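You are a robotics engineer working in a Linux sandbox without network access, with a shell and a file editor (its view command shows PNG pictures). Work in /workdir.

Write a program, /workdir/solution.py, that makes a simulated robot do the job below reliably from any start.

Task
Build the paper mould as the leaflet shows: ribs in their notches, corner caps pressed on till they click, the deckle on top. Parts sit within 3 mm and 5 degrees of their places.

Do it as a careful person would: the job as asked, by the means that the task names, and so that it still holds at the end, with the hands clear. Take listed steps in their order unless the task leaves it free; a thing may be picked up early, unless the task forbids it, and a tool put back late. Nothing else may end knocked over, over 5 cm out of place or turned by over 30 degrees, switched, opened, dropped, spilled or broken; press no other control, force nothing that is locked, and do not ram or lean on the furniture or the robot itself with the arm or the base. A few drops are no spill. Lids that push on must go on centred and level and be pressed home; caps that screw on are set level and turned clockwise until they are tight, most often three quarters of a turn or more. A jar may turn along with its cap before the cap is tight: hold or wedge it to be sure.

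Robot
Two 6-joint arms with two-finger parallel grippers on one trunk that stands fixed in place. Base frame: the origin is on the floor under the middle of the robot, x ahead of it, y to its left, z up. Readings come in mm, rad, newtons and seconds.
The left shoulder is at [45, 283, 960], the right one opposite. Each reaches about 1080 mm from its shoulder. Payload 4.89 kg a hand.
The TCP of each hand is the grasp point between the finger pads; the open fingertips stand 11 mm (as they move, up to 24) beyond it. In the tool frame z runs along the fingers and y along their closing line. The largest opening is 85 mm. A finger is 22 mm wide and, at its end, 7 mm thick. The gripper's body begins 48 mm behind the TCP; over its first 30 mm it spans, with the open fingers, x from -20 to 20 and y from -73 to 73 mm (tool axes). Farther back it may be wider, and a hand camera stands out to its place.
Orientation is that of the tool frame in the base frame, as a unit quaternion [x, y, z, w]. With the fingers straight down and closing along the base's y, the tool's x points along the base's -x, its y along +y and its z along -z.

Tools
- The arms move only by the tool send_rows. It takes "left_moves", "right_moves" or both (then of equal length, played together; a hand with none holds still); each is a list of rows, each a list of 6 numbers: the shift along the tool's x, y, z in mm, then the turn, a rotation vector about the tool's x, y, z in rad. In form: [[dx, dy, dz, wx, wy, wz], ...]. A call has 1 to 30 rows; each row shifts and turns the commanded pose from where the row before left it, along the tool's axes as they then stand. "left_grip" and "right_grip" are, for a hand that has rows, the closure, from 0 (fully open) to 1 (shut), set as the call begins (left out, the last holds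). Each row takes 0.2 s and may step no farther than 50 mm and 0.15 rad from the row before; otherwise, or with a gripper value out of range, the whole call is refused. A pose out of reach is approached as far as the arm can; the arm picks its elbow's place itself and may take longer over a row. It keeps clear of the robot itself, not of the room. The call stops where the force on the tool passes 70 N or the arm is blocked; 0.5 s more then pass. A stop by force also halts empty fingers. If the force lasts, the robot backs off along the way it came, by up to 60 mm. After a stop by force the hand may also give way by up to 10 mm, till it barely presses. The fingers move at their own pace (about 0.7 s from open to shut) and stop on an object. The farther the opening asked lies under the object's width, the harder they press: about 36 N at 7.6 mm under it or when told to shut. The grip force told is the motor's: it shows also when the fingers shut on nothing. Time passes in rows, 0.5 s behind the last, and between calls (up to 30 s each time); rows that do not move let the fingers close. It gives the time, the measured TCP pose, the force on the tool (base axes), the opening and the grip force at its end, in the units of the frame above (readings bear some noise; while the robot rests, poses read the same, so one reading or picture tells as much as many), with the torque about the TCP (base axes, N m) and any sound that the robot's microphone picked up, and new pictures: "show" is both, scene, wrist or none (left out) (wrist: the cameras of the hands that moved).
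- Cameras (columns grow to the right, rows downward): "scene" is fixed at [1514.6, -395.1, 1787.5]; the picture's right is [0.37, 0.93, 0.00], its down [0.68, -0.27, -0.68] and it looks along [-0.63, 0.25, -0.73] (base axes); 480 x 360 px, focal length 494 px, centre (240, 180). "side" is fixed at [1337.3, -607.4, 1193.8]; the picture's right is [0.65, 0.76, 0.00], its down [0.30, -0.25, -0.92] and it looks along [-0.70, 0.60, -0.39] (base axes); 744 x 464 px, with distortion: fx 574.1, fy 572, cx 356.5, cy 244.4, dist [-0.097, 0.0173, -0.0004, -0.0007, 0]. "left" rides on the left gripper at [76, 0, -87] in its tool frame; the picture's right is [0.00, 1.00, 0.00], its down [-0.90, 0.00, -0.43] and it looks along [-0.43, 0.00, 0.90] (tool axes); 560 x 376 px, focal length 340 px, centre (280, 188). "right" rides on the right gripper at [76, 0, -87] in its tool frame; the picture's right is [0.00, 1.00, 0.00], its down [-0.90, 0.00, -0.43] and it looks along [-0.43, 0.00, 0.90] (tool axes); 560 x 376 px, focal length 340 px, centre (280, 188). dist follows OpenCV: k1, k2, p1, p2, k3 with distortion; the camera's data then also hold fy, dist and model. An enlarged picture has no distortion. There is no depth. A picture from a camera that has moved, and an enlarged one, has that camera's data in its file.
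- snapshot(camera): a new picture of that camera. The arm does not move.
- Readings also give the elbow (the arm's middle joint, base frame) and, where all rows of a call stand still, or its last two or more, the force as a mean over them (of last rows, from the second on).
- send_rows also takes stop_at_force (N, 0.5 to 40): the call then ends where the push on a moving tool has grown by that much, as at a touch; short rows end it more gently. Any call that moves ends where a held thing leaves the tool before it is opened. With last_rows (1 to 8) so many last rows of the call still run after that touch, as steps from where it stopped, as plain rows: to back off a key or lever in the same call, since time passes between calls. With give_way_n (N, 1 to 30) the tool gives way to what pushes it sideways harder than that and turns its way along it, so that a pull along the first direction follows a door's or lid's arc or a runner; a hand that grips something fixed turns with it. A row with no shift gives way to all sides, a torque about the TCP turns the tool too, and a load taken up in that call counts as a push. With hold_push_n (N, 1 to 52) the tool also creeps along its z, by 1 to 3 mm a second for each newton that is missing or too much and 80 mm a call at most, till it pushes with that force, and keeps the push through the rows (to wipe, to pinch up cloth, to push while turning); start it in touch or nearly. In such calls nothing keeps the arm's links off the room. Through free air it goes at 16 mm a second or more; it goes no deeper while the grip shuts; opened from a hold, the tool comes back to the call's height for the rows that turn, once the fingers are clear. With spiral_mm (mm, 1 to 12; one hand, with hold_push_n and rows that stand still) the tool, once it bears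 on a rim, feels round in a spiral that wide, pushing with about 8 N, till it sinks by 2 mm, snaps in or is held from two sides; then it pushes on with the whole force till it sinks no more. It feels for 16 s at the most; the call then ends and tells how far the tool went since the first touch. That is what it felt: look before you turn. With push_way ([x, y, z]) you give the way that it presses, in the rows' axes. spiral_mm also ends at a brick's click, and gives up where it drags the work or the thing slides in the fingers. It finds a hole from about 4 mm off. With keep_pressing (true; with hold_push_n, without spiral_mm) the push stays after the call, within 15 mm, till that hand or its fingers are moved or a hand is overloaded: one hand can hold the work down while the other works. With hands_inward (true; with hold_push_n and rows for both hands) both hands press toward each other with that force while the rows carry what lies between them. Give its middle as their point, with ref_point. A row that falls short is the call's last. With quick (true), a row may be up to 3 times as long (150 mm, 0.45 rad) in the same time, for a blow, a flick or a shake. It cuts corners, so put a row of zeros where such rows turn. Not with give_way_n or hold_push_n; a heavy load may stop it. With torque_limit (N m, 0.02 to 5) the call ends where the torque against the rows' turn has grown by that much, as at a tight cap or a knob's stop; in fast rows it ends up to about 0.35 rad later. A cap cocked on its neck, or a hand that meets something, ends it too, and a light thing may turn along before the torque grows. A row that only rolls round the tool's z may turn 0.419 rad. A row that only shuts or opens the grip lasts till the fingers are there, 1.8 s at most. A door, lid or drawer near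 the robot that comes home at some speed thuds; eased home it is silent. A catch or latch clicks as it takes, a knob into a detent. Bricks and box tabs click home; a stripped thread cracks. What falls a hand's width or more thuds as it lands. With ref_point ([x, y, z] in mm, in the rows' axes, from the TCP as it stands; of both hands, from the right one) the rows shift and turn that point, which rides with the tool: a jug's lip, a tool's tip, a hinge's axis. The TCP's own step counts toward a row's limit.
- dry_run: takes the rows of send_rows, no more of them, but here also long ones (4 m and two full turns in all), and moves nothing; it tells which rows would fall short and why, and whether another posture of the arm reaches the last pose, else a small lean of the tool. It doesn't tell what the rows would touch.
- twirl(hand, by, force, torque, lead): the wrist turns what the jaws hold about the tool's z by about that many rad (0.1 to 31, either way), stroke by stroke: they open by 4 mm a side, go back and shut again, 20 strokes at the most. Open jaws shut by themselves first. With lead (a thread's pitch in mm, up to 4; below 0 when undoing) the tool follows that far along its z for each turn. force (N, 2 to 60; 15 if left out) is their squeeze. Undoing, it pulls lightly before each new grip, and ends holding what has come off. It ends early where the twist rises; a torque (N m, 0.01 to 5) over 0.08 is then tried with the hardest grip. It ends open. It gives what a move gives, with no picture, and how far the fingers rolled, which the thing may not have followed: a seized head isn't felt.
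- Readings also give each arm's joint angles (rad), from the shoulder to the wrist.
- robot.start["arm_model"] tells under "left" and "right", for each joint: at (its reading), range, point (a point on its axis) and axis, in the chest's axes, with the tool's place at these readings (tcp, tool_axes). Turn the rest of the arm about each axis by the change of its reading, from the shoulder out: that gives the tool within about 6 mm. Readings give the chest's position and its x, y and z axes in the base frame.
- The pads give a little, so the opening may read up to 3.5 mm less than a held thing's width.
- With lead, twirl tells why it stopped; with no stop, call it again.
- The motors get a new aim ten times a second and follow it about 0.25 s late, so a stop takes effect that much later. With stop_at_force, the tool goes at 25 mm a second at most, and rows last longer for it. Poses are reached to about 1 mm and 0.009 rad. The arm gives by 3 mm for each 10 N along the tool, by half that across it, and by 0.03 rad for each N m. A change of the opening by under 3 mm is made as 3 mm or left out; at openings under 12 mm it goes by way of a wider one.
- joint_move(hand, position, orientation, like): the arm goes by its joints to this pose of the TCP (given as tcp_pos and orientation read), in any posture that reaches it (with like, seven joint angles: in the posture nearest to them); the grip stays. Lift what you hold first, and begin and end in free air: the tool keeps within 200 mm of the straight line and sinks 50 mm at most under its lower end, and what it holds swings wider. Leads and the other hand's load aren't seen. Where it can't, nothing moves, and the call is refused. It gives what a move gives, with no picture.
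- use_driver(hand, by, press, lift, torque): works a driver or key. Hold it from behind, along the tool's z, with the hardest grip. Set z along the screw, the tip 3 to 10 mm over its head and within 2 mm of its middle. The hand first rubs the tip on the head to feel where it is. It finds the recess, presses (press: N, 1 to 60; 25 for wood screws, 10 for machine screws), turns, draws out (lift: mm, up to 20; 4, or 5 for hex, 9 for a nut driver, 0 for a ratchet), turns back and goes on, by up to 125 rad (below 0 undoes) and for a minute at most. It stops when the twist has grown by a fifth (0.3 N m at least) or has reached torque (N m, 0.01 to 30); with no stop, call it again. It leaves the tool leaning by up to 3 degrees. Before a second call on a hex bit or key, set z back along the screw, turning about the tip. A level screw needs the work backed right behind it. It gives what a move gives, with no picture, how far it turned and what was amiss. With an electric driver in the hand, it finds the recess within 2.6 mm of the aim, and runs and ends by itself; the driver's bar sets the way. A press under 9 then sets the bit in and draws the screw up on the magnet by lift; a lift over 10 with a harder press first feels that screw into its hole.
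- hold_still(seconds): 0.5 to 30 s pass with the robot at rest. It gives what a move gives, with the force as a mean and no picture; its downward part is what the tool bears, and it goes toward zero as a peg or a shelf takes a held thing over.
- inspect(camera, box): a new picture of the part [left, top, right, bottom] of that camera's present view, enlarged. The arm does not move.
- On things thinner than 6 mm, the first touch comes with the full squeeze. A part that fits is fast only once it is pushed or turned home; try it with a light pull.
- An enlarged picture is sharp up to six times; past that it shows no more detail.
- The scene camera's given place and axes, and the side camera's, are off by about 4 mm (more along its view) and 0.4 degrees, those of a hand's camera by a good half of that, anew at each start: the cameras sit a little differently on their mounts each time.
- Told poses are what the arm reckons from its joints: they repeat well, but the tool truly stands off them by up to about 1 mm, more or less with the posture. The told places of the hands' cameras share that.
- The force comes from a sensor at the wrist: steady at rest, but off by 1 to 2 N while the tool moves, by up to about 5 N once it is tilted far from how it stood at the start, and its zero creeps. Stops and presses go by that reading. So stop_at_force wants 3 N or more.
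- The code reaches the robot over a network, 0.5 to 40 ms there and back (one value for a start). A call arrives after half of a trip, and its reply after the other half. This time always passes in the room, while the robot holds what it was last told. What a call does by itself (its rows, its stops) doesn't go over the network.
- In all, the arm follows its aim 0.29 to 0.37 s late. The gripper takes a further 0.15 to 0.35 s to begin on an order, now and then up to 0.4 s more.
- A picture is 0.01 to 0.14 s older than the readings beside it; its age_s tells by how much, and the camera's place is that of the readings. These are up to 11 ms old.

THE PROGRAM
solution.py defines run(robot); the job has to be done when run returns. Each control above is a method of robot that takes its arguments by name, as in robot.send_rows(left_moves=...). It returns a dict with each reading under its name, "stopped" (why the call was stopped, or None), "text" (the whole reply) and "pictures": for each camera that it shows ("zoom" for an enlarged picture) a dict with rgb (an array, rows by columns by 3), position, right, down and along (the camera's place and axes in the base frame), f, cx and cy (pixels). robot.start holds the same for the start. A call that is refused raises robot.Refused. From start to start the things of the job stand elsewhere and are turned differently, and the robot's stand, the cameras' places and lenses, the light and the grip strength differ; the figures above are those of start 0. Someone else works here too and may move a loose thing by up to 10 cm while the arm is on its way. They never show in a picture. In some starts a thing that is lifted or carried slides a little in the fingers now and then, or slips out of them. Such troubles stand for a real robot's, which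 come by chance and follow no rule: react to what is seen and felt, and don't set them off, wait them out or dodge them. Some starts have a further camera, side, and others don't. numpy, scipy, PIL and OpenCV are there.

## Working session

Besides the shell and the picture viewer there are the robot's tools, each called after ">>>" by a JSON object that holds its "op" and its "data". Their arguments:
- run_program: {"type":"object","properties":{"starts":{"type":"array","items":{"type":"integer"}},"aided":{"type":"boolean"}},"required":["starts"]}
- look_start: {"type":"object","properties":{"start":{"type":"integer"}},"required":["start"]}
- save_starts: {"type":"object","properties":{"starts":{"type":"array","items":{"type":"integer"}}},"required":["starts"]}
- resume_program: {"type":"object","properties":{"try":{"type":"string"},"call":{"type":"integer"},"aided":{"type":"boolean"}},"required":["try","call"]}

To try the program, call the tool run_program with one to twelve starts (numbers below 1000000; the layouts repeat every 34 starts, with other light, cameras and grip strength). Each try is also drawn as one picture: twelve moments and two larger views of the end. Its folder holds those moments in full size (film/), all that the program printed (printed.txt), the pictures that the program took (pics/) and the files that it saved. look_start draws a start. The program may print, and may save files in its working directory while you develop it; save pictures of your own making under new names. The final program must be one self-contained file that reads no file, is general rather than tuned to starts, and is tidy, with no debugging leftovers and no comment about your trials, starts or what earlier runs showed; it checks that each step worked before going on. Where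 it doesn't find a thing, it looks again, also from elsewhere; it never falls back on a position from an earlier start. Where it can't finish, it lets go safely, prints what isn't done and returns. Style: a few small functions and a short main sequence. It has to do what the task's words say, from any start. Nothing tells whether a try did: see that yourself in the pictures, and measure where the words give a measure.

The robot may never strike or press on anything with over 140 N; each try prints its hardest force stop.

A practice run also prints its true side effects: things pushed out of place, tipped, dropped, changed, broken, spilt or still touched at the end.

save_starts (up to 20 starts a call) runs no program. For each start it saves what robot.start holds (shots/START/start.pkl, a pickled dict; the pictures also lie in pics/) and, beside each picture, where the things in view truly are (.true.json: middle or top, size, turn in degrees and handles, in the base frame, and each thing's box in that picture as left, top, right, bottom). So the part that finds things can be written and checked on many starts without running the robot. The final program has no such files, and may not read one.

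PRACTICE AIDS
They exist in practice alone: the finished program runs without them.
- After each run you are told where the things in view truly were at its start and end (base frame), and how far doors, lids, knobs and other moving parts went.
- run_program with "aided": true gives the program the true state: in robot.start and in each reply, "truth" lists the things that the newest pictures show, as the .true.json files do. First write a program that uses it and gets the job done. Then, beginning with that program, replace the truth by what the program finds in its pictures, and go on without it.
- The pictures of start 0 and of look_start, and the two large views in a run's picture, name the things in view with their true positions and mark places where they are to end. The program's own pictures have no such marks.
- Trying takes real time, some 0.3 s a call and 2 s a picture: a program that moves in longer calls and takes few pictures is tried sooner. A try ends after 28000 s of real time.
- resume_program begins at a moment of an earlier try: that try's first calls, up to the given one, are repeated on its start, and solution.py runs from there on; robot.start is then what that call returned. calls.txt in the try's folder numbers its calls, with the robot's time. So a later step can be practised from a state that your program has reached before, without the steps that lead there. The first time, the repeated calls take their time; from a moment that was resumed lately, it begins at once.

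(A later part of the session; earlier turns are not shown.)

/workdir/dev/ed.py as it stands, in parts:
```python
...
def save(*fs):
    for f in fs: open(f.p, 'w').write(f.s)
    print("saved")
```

View /workdir/runs/039_start219/film.png

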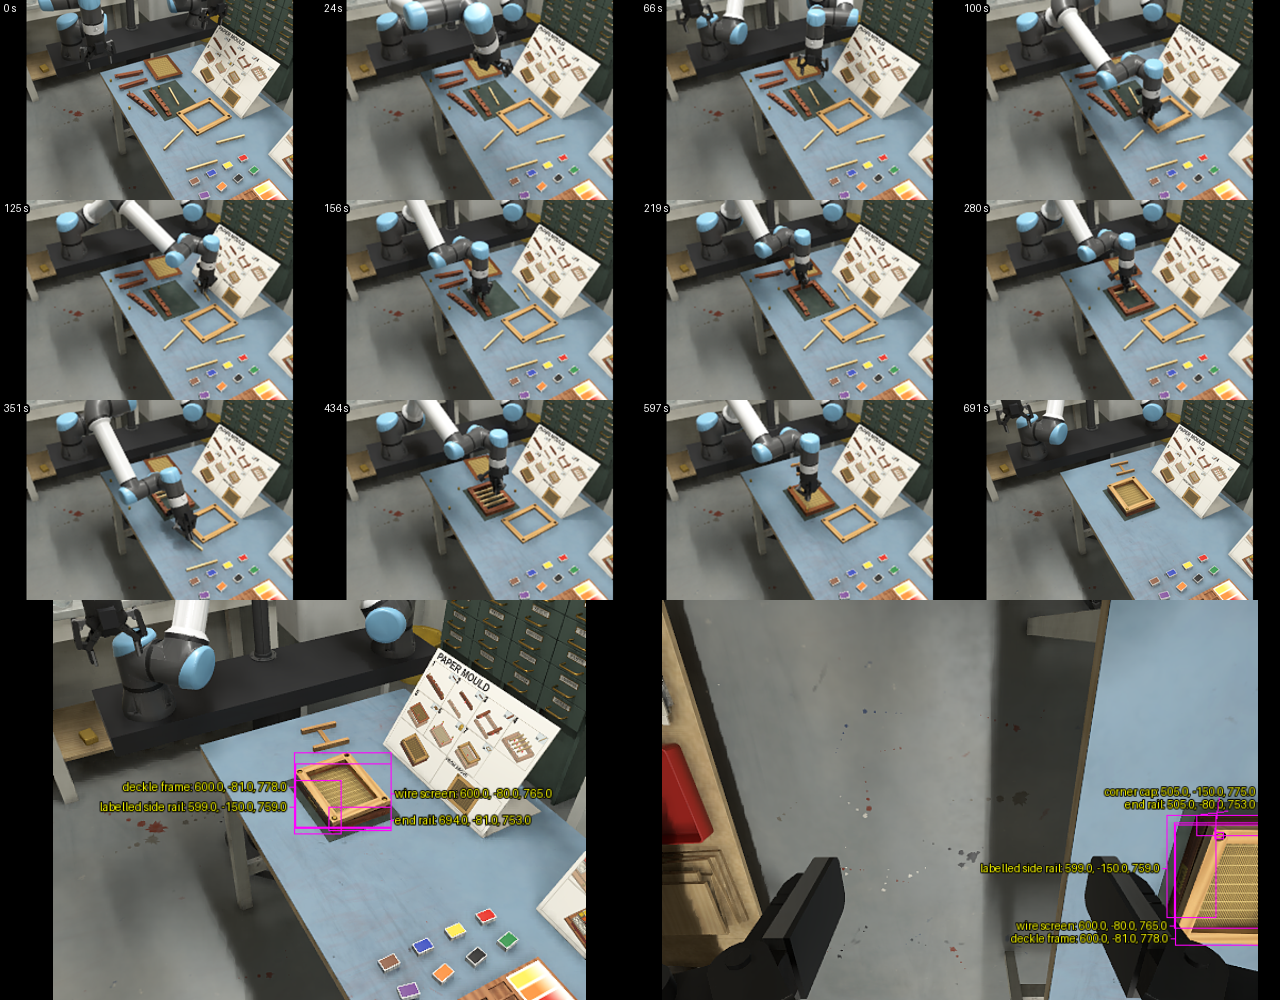

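```bash
cd /workdir; python3 - <<'EOF'
from PIL import Image, ImageDraw
fs=['554_right','556_right','557_zoom','559_right','560_zoom','566_right','567_zoom','568_zoom','546_right']
W,H=560,376
im=Image.new('RGB',(W*3,H*3))
for i,f in enumerate(fs):
    t=Image.open(f'runs/039_start219/pics/{f}.png').convert('RGB').resize((W,H)); ImageDraw.Draw(t).text((4,4),f,fill='red')
    im.paste(t,(W*(i%3),H*(i//3)))
im.save('tmp/m219.png')
EOF
cat src/e_handle.py
```

```text
# ---------------------------------------------------------------- picking up and setting down

LEAD = {"side rail": 8.0, "end rail": 28.0, "rib": 18.0, "cap": 22.0, "deckle": 22.0, "screen": 18.0}
TOLERANCE = {"side rail": (0.4, 0.5), "end rail": (0.5, 0.6), "rib": (0.7, 0.3), "cap": (0.35, 0.35),
             "deckle": (0.8, 1.0)}
APPROACH = [0, -4, -11, 0, 0, -0.03]
HELD_SPREAD = [3, 0.7, 0.7, 0.004, 0.02, 0.01]
FRAME_SPREAD = [2, 2, 1.2, 0.003, 0.003, 0.015]
LEVEL_SPREAD = [1, 1, 0.001, 0.00001, 0.00001, 0.01]
FINGER_PLAY, LOOK_HEIGHT = 5.0, 65.0
MEETING_HEIGHT, STAND_OFF = 110.0, 100.0
SLANT_HOLD = (shifted(0, 3.5, 2) @ turned(x=-0.96) @ shifted(y=-11) @ turned(z=np.pi / 2) @ FINGERS_DOWN
              @ shifted(z=-fingertip_reach(0)))
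ALMOST_UPRIGHT = turned(x=-0.2)
SPLAY = 0.055  # the arm's give away from its shoulder, for each newton that it presses down


def grips(thing, plain):
    """Tool poses in the part's frame that take it, with their costs; plain ones are upright and central."""
    kind, tips = thing.kind, (7 if thing.height > 20 else 2.5, thing.height - 5)
    handles = {"cap": [(turned(z=k * np.pi / 6), 0) for k in ([3] if thing.roll else range(6))],
               "side rail": [(np.eye(4), 68)],
               "deckle": [(shifted(x=s * PIN_X) @ turned(z=np.pi / 2), 34) for s in (-1, 1)]
               + [(shifted(y=s * PIN_Y), 51) for s in (-1, 1)]}.get(kind, [(np.eye(4), 51)])
    pitches = (0,) if plain else (0, -0.25, 0.25, -0.5, 0.5)
    rolls = (0, -0.15, 0.15, -0.3, 0.3, -0.45, 0.45)[:1 if plain or kind != "rib" else 3 if thing.roll else 7]
    styles = [(0, pitch, roll) for pitch in pitches for roll in rolls] + [(1, 0, 0)]
    poses, costs = [], []
    for (handle, length), flip, (shallow, pitch, roll) in itertools.product(handles, (0, np.pi), styles):
        height = tips[shallow] + 11 * abs(np.sin(pitch)) + 13 * abs(np.sin(roll))
        tool = (turned(z=flip) @ shifted(0, -(11 - height) * np.tan(roll), height) @ FINGERS_DOWN @ turned(x=roll)
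                @ turned(y=pitch) @ shifted(z=-fingertip_reach(0)))
        for along in np.arange(-length, length + 1, 17):
            if not plain or abs(along) <= length / 2:
                poses.append(handle @ shifted(x=along) @ tool)
                costs.append(abs(along) / 20 + 3 * abs(pitch) + 12 * abs(roll) + 4 * shallow
                             + (kind == "deckle" and length > 40))
    return np.array(poses), np.array(costs)


def squared(holds):
    """The holds once the pads have turned a rib, taken aslant, flat against them."""
    holds = np.asarray(holds)
    roll = np.arctan2(holds[..., 2, 1], holds[..., 1, 1])
    roll = np.where(np.abs(holds[..., 1, 1]) > 0.6, (roll + np.pi / 2) % np.pi - np.pi / 2, 0)
    turns = np.array([shifted(z=11) @ turned(x=-r) @ shifted(z=-11) for r in np.ravel(roll)])
    return turns.reshape(holds.shape) @ holds


def finger_room(poses, width, things):
    """For each tool pose, how far the fingers, opened round this width, stay from the things."""
    gap = width + 2 * FINGER_PLAY
    points = [[x, s * (gap / 2 + y), 24 - z] for s in (-1, 1) for x in (-11, -5, 0, 5, 11)
              for y, z in ((0, 0), (8, 0), (8, 5), (15, 7), (15, 16), (15, 25))]
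    points = apply(poses, points)
    return np.min([thing.distance(points).min(1) for thing in things] + [np.full(len(poses), 99.0)], axis=0)


def grip_costs(bench, arm, thing, pose, holds):
    """What speaks against each of these holds of the thing lying at this pose."""
    tools = thing.at(pose).settled @ holds
    room = finger_room(tools, thing.width, [part for part in bench.parts if part is not thing])
    able = arm.can_take(tools, 6, thing.width + 2 * FINGER_PLAY) & arm.can_take(raised(tools, LOOK_HEIGHT), 6)
    able &= room > -1.5
    spare, roll, _ = arm.posture(tools)
    return np.where(able, np.maximum(5 - room, 0) ** 2 / 6 + 0.1 * np.abs(roll) + np.maximum(14 - spare, 0), np.inf)


def plan_move(bench, thing, pose, goals, plain):
    """The best arm, hold and index of the goal for taking the thing there from this pose, or None."""
    holds, costs = grips(thing, plain)
    best, least, gripped = None, np.inf, squared(holds)
    for arm in bench.arms:
        start = costs + bench.whim(len(costs)) + grip_costs(bench, arm, thing, pose, holds) + 0.5 * arm.parked
        for index, goal in enumerate(goals if np.isfinite(start).any() else ()):
            total = start + grip_costs(bench, arm, thing, goal, gripped)
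            total += 0.2 * abs(yaw_of(np.linalg.inv(pose) @ goal))
            if total.min() < least:
                best, least = (arm, holds[total.argmin()], index), total.min()
    return best


def refit(bench, thing, view):
    """Measures a loose part anew, near where it was last seen."""
    search([thing], [view], bench.parts, 4.0, (0, 1) if thing.kind == "cap" else (0, 1, 5))
    fitting = fit([thing], [view], bench.parts, LYING_SPREAD)
    DEBUG("refit", thing, fitting, view)
    if fitting < (0.35 if thing.kind == "screen" else 0.5):
        raise Trouble(f"the {thing.kind} is no longer where it was")
    if thing.kind == "side rail":
        bench.check_direction(thing, view)


def check_hold(arm):
    if abs(arm.gap - arm.held.width) > 4:
        raise Trouble(f"the {arm.held.kind} is not in the fingers")


def measure_held(bench, arm, views):
    """Finds how the part sits in the fingers, also after it has slid in them."""
    check_hold(arm)
    thing, pads, trials = arm.held, arm.pose @ shifted(z=11), []
    for reach, axes in ((0, ()), (2.5, (0, 1, 2)), (3, (0, 2, 4)), (8, (0, 2, 4))):
        thing.pose = arm.load
        if reach:
            search([thing], views[:1], [], reach, axes, pads)
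        trials.append((fit([thing], views, bench.parts, HELD_SPREAD, (2, 1.5, 1, 0.6, 0.4), pads), thing.pose))
        if reach and max(trial[0] for trial in trials) > 0.7:
            break
    fitting, thing.pose = max(trials, key=lambda trial: trial[0])
    DEBUG("held", thing, [t[0] for t in trials], step_between(arm.load, thing.pose), views)
    if fitting < 0.4:
        raise Trouble(f"the {thing.kind} does not sit in the fingers")
    arm.grip = np.linalg.inv(thing.pose) @ arm.pose


def frame_middle(bench):
    return bench.built["labelled side rail"].pose @ shifted(y=PIN_Y)


def measure_frame(bench, views, extra=()):
    """Measures the parts in place anew, as one body."""
    if bench.built:
        built, middle = [*bench.built.values(), *extra], frame_middle(bench)
        level = lying(*middle[:2, 3], bench.table + MAT_THICKNESS + 1, yaw_of(middle))
        move_together(built, middle, step_between(middle, level))
        search(built, views[:1], bench.parts, 3.0, pivot=level)
        fitting = fit(built, views, bench.parts, FRAME_SPREAD, (2, 1.5, 1, 0.6, 0.4), frame_middle(bench))
        DEBUG("frame", fitting, step_between(middle, frame_middle(bench)), views)
        if fitting < 0.35:
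            raise Trouble("the frame is no longer where it was")


def measure_pin(bench, seat, views):
    """Measures the pin at this seat by itself, and shifts the frame to suit."""
    pin = Thing("pin", seat)
    fitting = fit([pin], views, [part for part in bench.loose if part.kind == "cap"], LEVEL_SPREAD)
    DEBUG("pin", fitting, step_between(seat, pin.pose))
    if fitting > 0.5:
        move_together(bench.built.values(), seat, step_between(seat, pin.pose) * [1, 1, 0, 0, 0, 0])


def grasp(bench, arm, thing, hold):
    """Looks at the part once more from above it, then shuts the fingers on it."""
    arm.travel(raised(thing.settled @ hold, LOOK_HEIGHT))
    refit(bench, thing, arm.view())
    arm.catch_up()
    goal = thing.settled @ hold
    room = finger_room(goal[None], thing.width, [part for part in bench.parts if part is not thing])[0]
    arm.set_gap(thing.width + 2 * np.clip(room + FINGER_PLAY - 1, 2.5, FINGER_PLAY))
    arm.slide(raised(goal, 40))
    if arm.slide(goal, 5.0, stop_at_force=7):
        raise Trouble(f"the fingers met something on the way to the {thing.kind}")
    arm.set_gap(0)
    off = step_between(goal, arm.pose)
    arm.held, arm.grip, arm.origin = thing, squared(hold) @ stepped(off * [1, 0, 1, 0, 1, 0]), goal
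    DEBUG("gripped", thing, arm.gap, off)
    check_hold(arm)


def way_clear(thing, other, way, gap):
    """The shift along this way that leaves the gap, as seen from above, between the thing and the other."""
    shifts = np.arange(45)[:, None] * unit(way * [1, 1, 0])
    return next((s for s in shifts if other.plan_distance(thing.outline + s).min() >= gap), shifts[-1])


def pick(bench, arm, thing, hold):
    """Takes the part, draws it out from under the screen's edge if need be, and lifts it."""
    bench.at_hand, screen = thing, bench.loose_screen
    grasp(bench, arm, thing, hold)
    if screen and thing.place[2] < screen.place[2] - 10:
        out = way_clear(thing, screen, thing.place - screen.place, 3)
        if out.any():
            arm.slide(shifted(*out) @ arm.aim, 3.0)
    arm.rise(15, 8.0)
    check_hold(arm)


def let_go(arm):
    arm.set_gap(min(arm.gap + 2 * FINGER_PLAY, 85))
    if arm.held:
        arm.held.pose = arm.load
    arm.held = None
    arm.rise(LOOK_HEIGHT, 12.0)
    arm.set_gap(85)


def put_back(arm):
    """Sets what the hand still holds down where it came from, and opens the hand."""
    DEBUG("put back", arm.pose, arm.gap, arm.view())
    if arm.held and arm.gap > 3:
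        arm.travel(raised(arm.origin, 30), 25.0)
        arm.rise(-33, 1.5, stop_at_force=4)
    let_go(arm)


def lower(arm, goal, force=4):
    """Lowers the held part till it meets something; gives how far above the goal it then is."""
    depth = arm.load[2, 3] - goal[2, 3]
    arm.rise(-depth - 2.5 - force / 4, 1.5, stop_at_force=force)
    short = arm.load[2, 3] - goal[2, 3]
    DEBUG("lowered", short, arm.force, step_between(goal, arm.load))
    return short


def free_spots(bench, thing, obstacles):
    """Poses on the bare table or the mat where the thing could lie clear of these things; the best first."""
    main = bench.nearest_arm(bench.mat.place)
    places = bench.plan.points[::8, ::8].reshape(-1, 3) - [0, 0, 8]
    places = places[(bench.room_at(places) > 15) | (thing.kind == "deckle")]
    places = places[main.can_take([shifted(*p + 80 * UP) @ FINGERS_DOWN for p in places], 40)]
    yaws = yaw_of(thing.pose) + np.pi / 8 * np.arange(-3, 5) * (2 * bool(thing.roll) if thing.kind == "cap" else 1)
    poses = np.array([turned(z=yaw) for yaw in np.unique(yaws)])[None].repeat(len(places), 0)
    poses[..., :3, 3] = places[:, None]
    poses = poses.reshape(-1, 4, 4)
    outline = thing.at(np.eye(4)).outline[::2]
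    poses = poses[bench.room_at(apply(poses, outline)).min(1) > 12]
    points = apply(poses, outline)
    off_mat = bench.mat.plan_distance(points)
    poses[off_mat.max(1) < 0, 2, 3] += MAT_THICKNESS
    room = np.min([other.plan_distance(points).min(1) - 14 * (other.kind == "screen")
                   for other in obstacles if other is not thing], axis=0)
    turn = np.abs(np.cross(poses[:, :3, 0], thing.pose[:3, 0])[:, 2])
    cost = np.linalg.norm(poses[:, :3, 3] - thing.place, axis=1) + 40 * turn + 40 * np.maximum(24 - room, 0)
    usable = (room > 14) & ((off_mat.min(1) > 2) | (off_mat.max(1) < 0))
    return poses[usable][np.argsort(cost[usable])]


def handy_spots(bench, thing, obstacles):
    """The free spots from which the thing could later be taken to the mat."""
    on_mat = [bench.mat.pose @ shifted(z=30) @ turned(z=k * np.pi / 2) for k in range(4)]
    spots = free_spots(bench, thing, obstacles)[::3][:80]
    return (spot for spot in spots if plan_move(bench, thing, spot, on_mat, True))


def lay_down(bench, arm, spot):
    """Sets the held part down on a free spot and checks where it lies."""
    thing = arm.held
    arm.travel(raised(spot @ arm.grip, 15), 30.0)
    measure_held(bench, arm, [arm.view()])
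    if thing.leans:
        arm.slide(raised(spot @ arm.grip, 15), 5.0)
    lower(arm, spot)
    let_go(arm)
    thing.pose = lying(*thing.place[:2], spot[2, 3], yaw_of(thing.pose))
    refit(bench, thing, arm.view())


def set_aside(bench, thing, avoid=(), suits=lambda spot: True):
    """Lays a loose part on a free spot that suits, off the frame's ground or else these things; tells if it could."""
    for spot in filter(suits, handy_spots(bench, thing, [*(avoid or [bench.site]), *bench.parts])):
        move = plan_move(bench, thing, thing.pose, [spot], False)
        if move:
            arm, hold, _ = move
            DEBUG("aside", thing, spot, arm.side, hold)
            pick(bench, arm, thing, hold)
            lay_down(bench, arm, spot)
            return True
    return False


def make_room_for(bench, thing):
    """Takes the smaller parts off a spot that would then be free for this one; tells if it could."""
    small = [part for part in bench.loose if part.radius < thing.radius - 10]
    spots = handy_spots(bench, thing, [bench.site] + [part for part in bench.parts if part not in small])
    choices = [(ground, [part for part in small if ground.plan_distance(part.outline).min() < 16])
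               for ground in map(thing.at, itertools.islice(spots, 20))]
    for ground, blockers in sorted(choices, key=lambda choice: len(choice[1]))[:3]:
        DEBUG("make room", ground, blockers)
        if all(set_aside(bench, part, [bench.site, ground]) for part in blockers):
            return True
    return False


def cheapest_holds(bench, arm, thing, pose, count):
    holds, costs = grips(thing, False)
    costs = costs + bench.whim(len(costs)) + grip_costs(bench, arm, thing, pose, holds)
    return [holds[i] for i in np.argsort(costs)[:count] if np.isfinite(costs[i])]


def plan_hand_over(bench, bar, righted, change):
    """Giver and taker with their holds, the bar's pose in the air between them, and the taker's spot; or None."""
    half_way = turned(*-step_between(np.eye(4), change)[3:] / 2)
    places = sorted(itertools.product(range(400, 801, 80), range(-240, 81, 80)),
                    key=lambda place: np.linalg.norm(place - bar.place[:2]))
    meetings = np.array([lying(x, y, bench.table + MEETING_HEIGHT, yaw + flip) @ half_way
                         for x, y in places for yaw in (0, -0.4, 0.4) for flip in (0, np.pi)])

    def postures(arm, tools):
        able = arm.can_take(tools, 20) & arm.can_take(tools @ shifted(z=-STAND_OFF), 20)
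        return able & (arm.sign * tools[:, 1, 2] < 0), arm.posture(tools, bar.height + 2 * FINGER_PLAY)[2]

    for spot in itertools.islice(handy_spots(bench, righted, [bench.site] + bench.parts), 0, 40, 4):
        for giver, taker in itertools.permutations(sorted(bench.arms, key=lambda arm: arm.parked)):
            gives = [(hold, *postures(giver, meetings @ squared(hold)))
                     for hold in cheapest_holds(bench, giver, bar, bar.pose, 30)]
            takes = [(hold, *postures(taker, meetings @ change @ hold))
                     for hold in cheapest_holds(bench, taker, righted, spot, 50)]
            for (give, can_give, balls), (take, can_take, others) in itertools.product(gives, takes):
                able = np.flatnonzero(can_give & can_take)
                able = able[distance_between(balls[able], others[able]) > 15]
                if len(able) and np.allclose(take, squared(take)):
                    return giver, give, taker, take, meetings[able[0]], spot
    return None


def hand_over(bench, bar):
    """Gives a fallen bar a quarter turn by passing it from one hand to the other; tells if it could."""
    righted = Thing(bar.kind, levelled(bar.pose), 0 if bar.roll == 3 else bar.roll - 1)
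    change = bar.shape.frame @ np.linalg.inv(righted.shape.frame)
    plan = plan_hand_over(bench, bar, righted, change)
    if not plan:
        return False
    giver, give, taker, take, meeting, spot = plan
    DEBUG("hand over", bar, giver.side, give, take, meeting, spot)
    pick(bench, giver, bar, give)
    giver.travel(meeting @ giver.grip, 30.0)
    taker.travel(meeting @ change @ take @ shifted(z=-STAND_OFF), together=True)
    taker.set_gap(righted.width + 2 * FINGER_PLAY + 4)
    taker.catch_up()
    leaver = taker
    try:
        measure_held(bench, giver, [giver.view()])
        goal = giver.load @ change @ take
        if taker.slide(goal @ shifted(z=-35)) or taker.slide(goal, 4.0, stop_at_force=7):
            raise Trouble(f"the fingers met something on the way to the {bar.kind}")
        taker.set_gap(0)
        DEBUG("taken", taker.gap, taker.force, giver.force, step_between(goal, taker.pose), taker.view())
        if abs(taker.gap - righted.width) > 4:
            raise Trouble(f"the second hand got no hold of the {bar.kind}")
        bar.roll, giver.held, leaver = righted.roll, None, giver
        taker.held, taker.grip, taker.origin = bar, take, spot @ take
    finally:
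        leaver.set_gap(leaver.gap + 2 * FINGER_PLAY)
        leaver.slide(leaver.aim @ shifted(z=-STAND_OFF), 10.0)
        leaver.set_gap(85)
        leaver.park()
    lay_down(bench, taker, spot)
    return True


def tipping_arms(bench, cap, pose):
    """The arms that can take a cap lying at this pose aslant, and swing it upright."""
    tools = np.array([pose @ SLANT_HOLD, pose @ ALMOST_UPRIGHT @ np.linalg.inv(cap.shape.frame) @ SLANT_HOLD])
    able = []
    for arm in bench.arms:
        balls = arm.posture(tools, cap.width + 2 * FINGER_PLAY)[2]
        clear = all((part.distance(balls[..., :3]) > balls[..., 3] + 12).all()
                    for part in bench.parts if part is not cap)
        if clear and arm.can_take(tools, 15).all() and arm.leg(*raised(tools, LOOK_HEIGHT), 30.0):
            able.append(arm)
    return sorted(able, key=lambda arm: arm.parked)


def tip_up(bench, cap):
    """Stands a fallen cap up, if need be after laying it down the right way round for that; tells if it could."""
    arms = tipping_arms(bench, cap, cap.settled)
    if not arms:
        return set_aside(bench, cap, suits=partial(tipping_arms, bench, cap))
    arm, spot = arms[0], cap.settled
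    DEBUG("tip up", cap, arm.side)
    pick(bench, arm, cap, SLANT_HOLD)
    arm.grip, cap.roll = np.linalg.inv(cap.shape.frame) @ arm.grip, 0
    lay_down(bench, arm, spot @ ALMOST_UPRIGHT)
    return True


def stand_up(bench, part):
    """Brings a part that has fallen over, leans on something or lies on the caps to lie upright and low."""
    def amiss():
        return part.roll or part.leans or part.place[2] > bench.table + FRAME_HEIGHT + 10

    turn = tip_up if part.kind == "cap" else hand_over
    for _ in range(5):
        if amiss() and not (part.roll and turn(bench, part) or set_aside(bench, part)):
            break
    if amiss():
        raise Trouble(f"the fallen {part.kind} cannot be set upright")


def sight(bench, arm, seat, close):
    """Measures the held part and, unless that hides it, the frame in the same pictures."""
    views = [arm.view()]
    if close:
        length = arm.held.shape.half[0] - 10 if arm.held.kind != "cap" else 0
        ends = apply(raised(seat(), 18), [[s * length, 0, 0] for s in (-1, 1)])
        views.append(arm.view(min(ends, key=lambda p: np.linalg.norm(p - views[0].camera[:3, 3])), 2.5))
    measure_held(bench, arm, views)
    if arm.held.kind != "deckle":
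        measure_frame(bench, views)
    if close and arm.held.kind == "cap":
        measure_pin(bench, seat(), views[1:])


def misfit(arm, seat):
    """The level step from the held part to its seat, and its size in parts of what is allowed."""
    miss = step_between(levelled(arm.load), seat) * [1, 1, 0, 0, 0, 1]
    along, across = TOLERANCE[arm.held.kind]
    return miss, max(abs(miss[0]) / along, (abs(miss[1]) + abs(miss[5]) * (arm.held.radius - 8)) / across)


def align(bench, arm, seat):
    """Brings the held part over its seat, always arriving the same way, till it is seen to be in line."""
    trim = np.zeros(6)
    for attempt in range(20):
        aim = raised(seat() @ stepped(trim), LEAD[arm.held.kind]) @ arm.grip
        if arm.follow(glide(arm.aim, aim @ stepped(APPROACH), 15) + [raised(aim, h) for h in (9, 6, 3, 0)]):
            raise Trouble(f"the {arm.held.kind} was lost over its place")
        check_hold(arm)
        miss, size = misfit(arm, seat())
        trim += 0.7 * miss
        DEBUG("settle", attempt, miss, size)
        if size < 1 + 0.05 * attempt or attempt == 0:
            sight(bench, arm, seat, True)
            DEBUG("align", attempt, *misfit(arm, seat()))
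            if misfit(arm, seat())[1] < 1 + 0.05 * attempt:
                return


def insert(bench, arm, seat):
    """Lowers the held part into its seat; where it meets a rim, lifts it and lines it up anew."""
    kind = arm.held.kind
    for _ in range(3 if kind == "deckle" else 6):
        align(bench, arm, seat)
        short = lower(arm, seat(), 5 if kind in ("rib", "side rail") else 9)
        check_hold(arm)
        if short < (4.5 if kind == "cap" else 3):
            return
        arm.rise(max(LEAD[kind] - short, 6), 6.0)
    raise Trouble(f"the {kind} does not go into its place")


def touch_down(bench, point, above, force):
    """Lowers shut fingertips on to this point, from so far above it, till they bear on something; gives the arm."""
    turns = np.array([lying(*point + fingertip_reach(0) * UP, k * np.pi / 6) @ FINGERS_DOWN for k in range(12)])
    ways = [(arm, pose) for arm in bench.arms
            for pose in turns[arm.can_take(turns, 5) & arm.can_take(raised(turns, 20), 5)]]
    if not ways:
        raise Trouble("neither arm can press on the frame there")
    arm, touch = max(ways, key=lambda way: way[1][:3, 0] @ way[0].aim[:3, 0] - 3 * way[0].parked)
    arm.set_gap(0)
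    arm.travel(raised(touch, above), 20.0)
    arm.rise(-above - 4, 1.5, stop_at_force=force)
    return arm


def pat_down(bench, seat):
    """Presses lightly on each side of the deckle, which frees it where it has caught on a cap's shoulder."""
    for point in apply(seat, [[PIN_X, 0, 13], [0, PIN_Y, 13], [-PIN_X, 0, 13], [0, -PIN_Y, 13]]):
        arm = touch_down(bench, point, 20, 12)
        DEBUG("patted", arm.pose[2, 3] - 24 - point[2], arm.force)
        arm.rise(LOOK_HEIGHT)
        arm.set_gap(85)


def press_cap(bench, seat):
    """Presses the cap with the shut fingertips till it clicks."""
    arm = touch_down(bench, seat[:3, 3] + CAP_HEIGHT * UP, 8, 5)
    touch, inward = arm.aim, unit((arm.base - seat[:3, 3]) * [1, 1, 0])
    for force in (25, 40, 52, 52):
        if not bench.clicked():
            braced = shifted(*inward * SPLAY * force) @ touch
            arm.follow(glide(arm.aim, braced, 1.0, count=3) + [braced] * 4, hold_push_n=force)
            DEBUG("pressed", force, step_between(touch, arm.pose), arm.force, bench.heard[-1])
    arm.follow(glide(arm.aim, raised(touch, 10), 4.0) + glide(raised(touch, 10), raised(touch, LOOK_HEIGHT), 20.0))
    arm.set_gap(85)
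    arm.catch_up()
    if not bench.clicked():
        raise Trouble("the cap does not click")


def seat_turns(kind):
    """The turns about the upright with which a part fits its seat just as well."""
    return [turned(z=turn) for turn in {"side rail": [0], "cap": np.arange(12) * np.pi / 6}.get(kind, [0, np.pi])]


def move_to_seat(bench, thing, seat):
    return plan_move(bench, thing, thing.pose, seat @ seat_turns(thing.kind), thing.kind != "deckle")


def fit_in(bench, thing, seat):
    """Takes a loose part to its seat."""
    move = move_to_seat(bench, thing, seat())
    if not move:
        raise Trouble(f"no hold takes the {thing.kind} to its place")
    arm, hold, index = move
    DEBUG("fit in", thing, arm.side, hold)

    def goal():
        return seat() @ seat_turns(thing.kind)[index]

    if thing.kind == "deckle":
        if bench.setbacks:
            find_frame(bench)
        arm.travel(raised(goal() @ hold, 55))
        measure_frame(bench, [arm.view()])
    pick(bench, arm, thing, hold)
    arm.travel(raised(goal() @ arm.grip, 55), 30.0)
    sight(bench, arm, goal, False)
    insert(bench, arm, goal)
    let_go(arm)
    thing.pose = lying(*thing.place[:2], goal()[2, 3], yaw_of(thing.pose))


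def offset_from(thing, seat):
    """How far the thing's farthest point lies from where it would in the seat, seen from above."""
    points = thing.shape.solid.reshape(-1, 3) * (thing.kind != "cap")
    offsets = apply(thing.pose, points) - apply(seat @ seat_turns(thing.kind), points)
    return np.linalg.norm(offsets[..., :2], axis=2).max(1).min()


def frame_views(bench, detail=None):
    """A view down on the mat, or on a detail there, and enlarged ones; by the arm that is at work if it can."""
    for arm in sorted(bench.arms, key=lambda arm: (arm.parked, np.linalg.norm(arm.base - bench.mat.place))):
        views = bench.look_at(arm, bench.mat.place + 20 * UP if detail is None else detail, 260)
        if views and detail is not None:
            return views + [arm.view(detail, 3.0)]
        if views:
            return views + [arm.view(point, 2.0) for point in apply(bench.mat.pose, [[-60, 0, 20], [60, 0, 20]])]
    raise Trouble("neither arm can look at the mat")


def measure_singly(bench, part, views, reach):
    """Measures where one part in place lies, a side rail also whole notches off; tells if it is there at all."""
    start, trials = part.pose, []
    for notches in (0, -1, 1) if part.kind == "side rail" else (0,):
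        part.pose = start @ shifted(x=notches * (NOTCHES[1] - NOTCHES[0]))
        search([part], views, bench.parts, reach, (0, 1) if part.kind == "cap" else (0, 1, 5))
        trials.append((fit([part], views, bench.parts, LEVEL_SPREAD if bench.built else FRAME_SPREAD), part.pose))
    fitting, part.pose = max(trials, key=lambda trial: trial[0])
    DEBUG("  single", part, fitting, [t[0] for t in trials])
    return fitting > 0.55


def is_seated(bench, part, seat):
    """Looks down on the frame, measures it anew and tells if this part is in its seat."""
    views = frame_views(bench, part.place if part.kind == "cap" else None)
    measure_frame(bench, views, [part])
    for other in bench.built.values() if bench.loose_screen not in (None, part) else ():
        measure_singly(bench, other, views, 1.0)
    there = measure_singly(bench, part, views, 2.0)
    DEBUG("placed", part, there, offset_from(part, seat()), views)
    return there and offset_from(part, seat()) < 2.5


def find_frame(bench):
    """Measures the frame after a knock; side rails that are not yet joined count as loose if they are gone."""
    if bench.built:
        views, rails = frame_views(bench), list(bench.built.items())[:2]
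        search(list(bench.built.values()), views[:1], bench.parts, 15.0, pivot=frame_middle(bench))
        for name, rail in rails[::-1] if "end rail 1" not in bench.built else ():
            search([rail], views[:1], bench.parts, 8.0)
            if not measure_singly(bench, rail, views, 2.0):
                bench.built = dict(rails[:rails.index((name, rail))])
        measure_frame(bench, views)
        for part in bench.built.values() if "screen" not in bench.built else ():
            measure_singly(bench, part, views, 2.0 if part.kind == "side rail" else 1.0)


def true_up(bench, rail, seat):
    """Slides the plain side rail back to its seat if it has been pushed out of line."""
    for _ in range(3):
        move = offset_from(rail, seat()) > 2 and plan_move(bench, rail, rail.pose, [seat()], True)
        if move:
            arm, hold, _ = move
            DEBUG("true up", offset_from(rail, seat()))
            before = rail.pose
            grasp(bench, arm, rail, hold)
            arm.slide(seat() @ np.linalg.inv(before) @ arm.aim, 1.0, stop_at_force=10)
            let_go(arm)
            find_frame(bench)
```

View /workdir/tmp/m219.png

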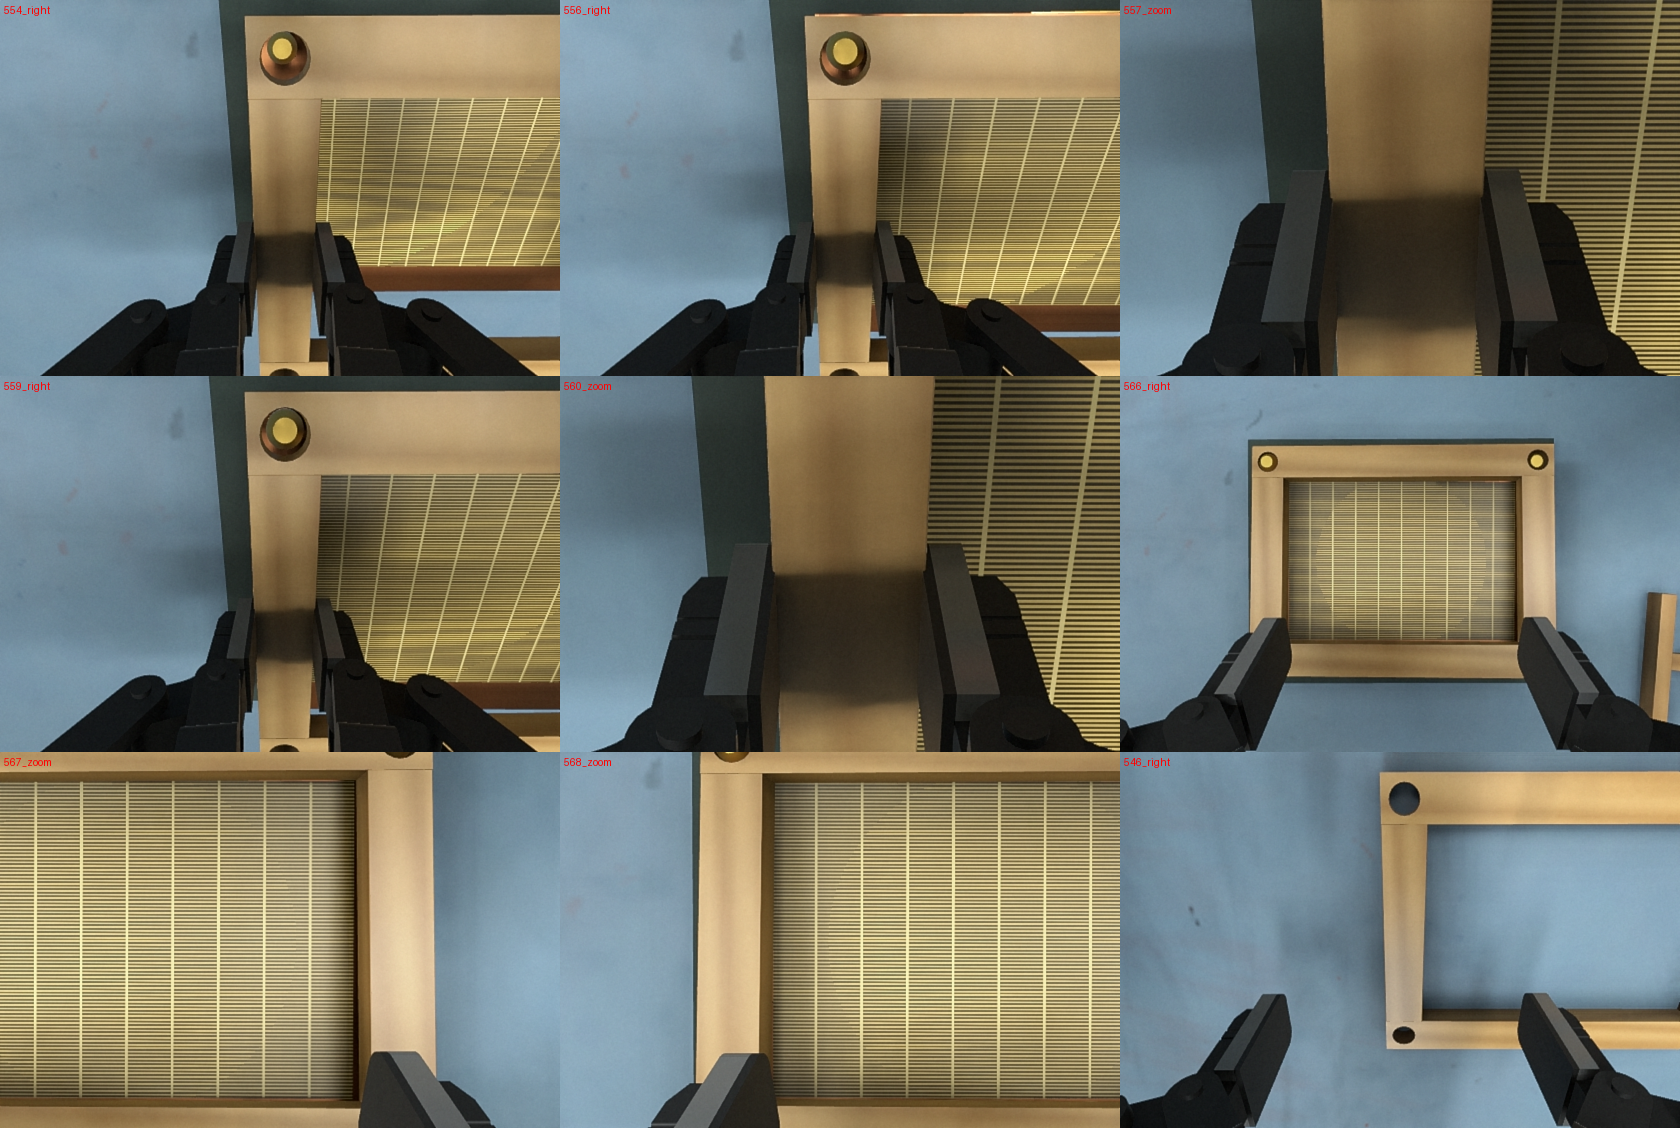

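```bash
cd /workdir; grep -h "patted" runs/03*/log.txt runs/02*/log.txt | head -40; grep -l "start.pkl" dev/*.py; sed -n '/def posture/,$p' src/c_arm.py; grep -n '"deckle"' -A4 src/a_geom.py | head -30
```

```text
#1055 patted 13.57 [ 0.2 -1.3  0.9]
#1060 patted 13.77 [ 0.6 -0.9  1.6]
#1065 patted 13.57 [ 0.2 -1.2  0.8]
#1070 patted 13.67 [ 0.3 -0.6  1.5]
#1140 patted -1.10 [-1.  -0.7  5.1]
#1145 patted -1.10 [-0.9 -0.5  7.1]
#1150 patted -1.00 [-1.1  0.   9.4]
#1155 patted -1.10 [-1.9  0.4 10.3]
#626 patted 15.63 [-1.2 -0.1  0.9]
#631 patted 14.23 [-0.5 -0.3  0.3]
#636 patted 10.03 [0.1 0.1 0.6]
#641 patted 15.63 [0.2 0.1 0.8]
#579 patted 14.29 [ 0.1 -0.3  2.1]
#584 patted 13.99 [0.4 0.4 1.2]
#589 patted 14.09 [ 1.  -0.1  1.6]
#594 patted 14.19 [0.3 0.1 1.9]
#500 patted 16.62 [-0.4 -0.7  1.9]
#505 patted 7.92 [ 0.3 -0.6  1.7]
#510 patted -4.08 [ 0.4 -0.9  0.2]
#515 patted 8.12 [-0.6  0.1  1.9]
#586 patted 14.84 [-0.3 -0.4  1.3]
#591 patted 14.64 [ 0.5 -0.4  1.6]
#596 patted 15.04 [ 0.4 -0.3  1.9]
#601 patted 14.84 [ 0.5 -0.4  1.8]
dev/fake.py
    def posture(self, poses, gap=85.0):
        """For each pose: spare reach, the last joint's angle, and the arm as balls (x, y, z, radius)."""
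        poses = np.asarray(poses)
        ahead, back = poses[:, :3, 2], -poses[:, :3, 0]
        wrist = poses[:, :3, 3] - HAND_LENGTH * ahead - self.base
        inward = -self.sign * WRIST_OFFSET
        heading = (np.arctan2(wrist[:, 1], wrist[:, 0])
                   - np.arcsin(np.clip(inward / np.hypot(wrist[:, 0], wrist[:, 1]), -1, 1)))
        out = np.c_[np.cos(heading), np.sin(heading), 0 * heading]
        across = np.cross(UP, out)
        link = unit(np.cross(ahead, across))
        roll = np.arctan2((np.cross(link, back) * ahead).sum(1), (link * back).sum(1))
        end = wrist - WRIST_LINK * link - inward * across
        forward, span = (end * out).sum(1), np.linalg.norm(end, axis=1)
        lift = np.arctan2(end[:, 2], forward) + np.arccos(np.clip(
            (UPPER_ARM ** 2 + span ** 2 - FOREARM ** 2) / (2 * UPPER_ARM * span), -1, 1))
        elbow = UPPER_ARM * (np.cos(lift)[:, None] * out + np.sin(lift)[:, None] * UP)
        joints = [(elbow + (end - elbow) * t, 50) for t in (0.2, 0.4, 0.6, 0.8)]
        joints += [(end, 62), (end + inward * across, 58), (wrist, 55)]
        balls = [np.c_[self.base + centre, np.full(len(poses), radius)] for centre, radius in joints]
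        hand = HAND_BALLS + [[0, side * min(gap / 2 + 6, 45), -5, 18] for side in (-1, 1)]
        balls += [np.c_[poses[:, :3] @ np.r_[ball[:3], 1], np.full(len(poses), ball[3])] for ball in hand]
        spare = np.minimum(UPPER_ARM + FOREARM - span, np.minimum(span - 150, forward - 60))
        return spare, roll, np.stack(balls, 1)

    def can_take(self, poses, spare=10.0, gap=85.0):
        """Which of these poses are in reach, clear of the table, the leaflet, the trunk and the other shoulder."""
        left, roll, balls = self.posture(poses, gap)
        low = (balls[:, :-2, 2] - balls[:, :-2, 3]).min(1) < self.bench.table + 12
        room = (self.bench.leaflet_gap(balls[..., :3]) - balls[..., 3]).min(1)
        if self.held:
            room = np.minimum(room, self.bench.leaflet_gap(self.load_points(poses)).min(1))
        shoulder, trunk = ((np.linalg.norm(balls[..., :2] - axis, axis=2) - balls[..., 3]).min(1)
                           for axis in (self.base[:2] * [1, -1], 0))
        clear = ~low & (room > 6) & (shoulder > SHOULDER_SWEEP) & (trunk > TRUNK_RADIUS)
        return (left > spare) & (np.abs(roll) < ROLL_LIMIT) & clear

    def load_points(self, poses):
        """The held part's outline with the tool at each of these poses."""
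        return apply(np.asarray(poses), self.held.at(np.linalg.inv(self.grip)).outline)

    def leg(self, a, b, pace, long_way=False):
        """The poses from a to b, or None if the arm cannot pass through them."""
        if np.allclose(a, b) and not long_way:
            return []
        poses = glide(a, b, pace, long_way)
        smooth = np.abs(np.diff(self.posture([a] + poses)[1])).max() < 1
        return poses if smooth and self.can_take(poses, 3).all() else None

    def stops_over(self, pose):
        """The pose lifted over the top of all parts, and further stops that are higher or nearer the shoulder."""
        sunk = LOAD_HEIGHT - self.load_points([pose])[..., 2].min() if self.held else -np.inf
        top = raised(pose, max(0, self.bench.table + max(TRAVEL_HEIGHT - pose[2, 3], sunk)))
        inward = unit((self.base - top[:3, 3]) * [1, 1, 0])
        stops = [shifted(*tuck * inward + rise * UP) @ top for rise in (0, 80, 250) for tuck in (0, 120, 260, -120)]
        return top, [stop for stop in stops if self.leg(top, stop, 45.0) is not None]

    def route(self, goal, pace):
        """Poses that lead up, across and down to the goal, by the shortest way that the arm can take."""
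        (first, outs), (last, ins) = self.stops_over(self.aim), self.stops_over(goal)
        ways = [([first, a, b, last], long_way) for a in outs for b in ins for long_way in (False, True)]
        ways.sort(key=lambda way: np.linalg.norm(np.diff(way[0], axis=0)[:, :3, 3], axis=1).sum() + 150 * way[1])
        for (_, a, b, _), long_way in ways:
            across = self.leg(a, b, pace, long_way)
            if across is not None:
                ends = [glide(p, q, pace) if not np.allclose(p, q) else []
                        for p, q in ((self.aim, first), (first, a), (b, last), (last, goal))]
                return ends[0] + ends[1] + across + ends[2] + ends[3]
        return None

    def rows(self, poses):
        steps = [step_between(a, b) for a, b in zip([self.aim] + poses, poses)]
        return [[float(v) for v in step] for step in steps]

    def follow(self, poses, **options):
        """Plays the poses; gives the reason if a call was stopped."""
        for i in range(0, len(poses), 30):
            stopped = self.bench.send({self: poses[i:i + 30]}, **options)
            if stopped:
                return stopped
        return None

    def travel(self, goal, pace=45.0, together=False):
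        """Goes to the goal over the top of all parts, once the other arm is out of the way."""
        for other in self.bench.arms:
            if other is not self and not other.parked and not together:
                other.park()
        poses = self.route(goal, pace)
        if poses is None and goal is not self.home:
            self.park()
            poses = self.route(goal, pace)
        self.parked = False
        stopped = "it finds no way" if poses is None else self.follow(poses)
        if stopped:
            raise Trouble(f"the {self.side} arm did not get to {goal[:3, 3].round()}: {stopped}")

    def catch_up(self):
        """In free air, takes over the way that the tool has crept under a push."""
        self.aim = self.pose

    def slide(self, goal, pace=20.0, **options):
        return self.follow(glide(self.aim, goal, pace), **options)

    def rise(self, height, pace=20.0, **options):
        return self.slide(raised(self.aim, height), pace, **options)

    def set_gap(self, gap):
        self.bench.send({self: [self.aim]}, **{self.side + "_grip": float(np.clip(1 - gap / 85, 0, 1))})

    def park(self):
        self.travel(self.home, together=True)
        self.parked = True

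    def outlook(self, point, distance, towards=UP):
        """The best pose from which the camera sees the point from about this way, and its cost."""
        looks = []
        for lean, way, roll in itertools.product((0, 0.2, 0.44, 0.7), range(8), range(12)):
            if lean or not way:
                camera = turned(*(lean * np.array([np.cos(way * np.pi / 4), np.sin(way * np.pi / 4), 0])))
                looks.append(camera @ turned(z=roll * np.pi / 6) @ FINGERS_DOWN @ shifted(z=-distance))
        looks = shifted(*point) @ turned(*np.cross(UP, towards)) @ np.array(looks)
        poses = looks @ np.linalg.inv(self.mount)
        change = Rotation.from_matrix(self.aim[:3, :3].T @ poses[:, :3, :3]).magnitude()
        cost = np.arccos(np.clip(-looks[:, :3, 2] @ towards, -1, 1)) + 0.08 * change + 0.4 * (1 + poses[:, 2, 2])
        cost[~self.can_take(poses, 15) | (poses[:, 2, 3] < self.bench.table + 85)] = np.inf
        return poses[cost.argmin()], cost.min()
175:    "deckle": Shape([box(-105, 105, -80, -58, 0, 13), box(-105, 105, 58, 80, 0, 13),
176-                     box(-105, -83, -58, 58, 0, 13), box(83, 105, -58, 58, 0, 13)],
177-                    rims=[(x, y, 13, 7.5) for x, y in CORNERS]),
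178-    "side rail": side_rail_shape(),
179-    "end rail": Shape([box(-80, 80, -11, 11, 11, 22), box(-57.5, 57.5, -11, 11, 0, 11)],
--
185:SECTIONS = {"side rail": (22, 22), "end rail": (22, 22), "rib": (8, 14), "cap": (13, 11), "deckle": (22, 13)}
186-
187-
188-class Thing:
189-    """Something of a known kind at a pose; roll counts the quarter turns by which it has fallen over."""
```

>>> {"op": "save_starts", "data": {"starts": [219,213]}}

```text
shots/219: start.pkl, pics/000_scene.true.json, pics/000_right.true.json, pics/000_left.true.json, pics/000_side.true.json
shots/213: start.pkl, pics/000_scene.true.json, pics/000_right.true.json, pics/000_left.true.json, pics/000_side.true.json
```

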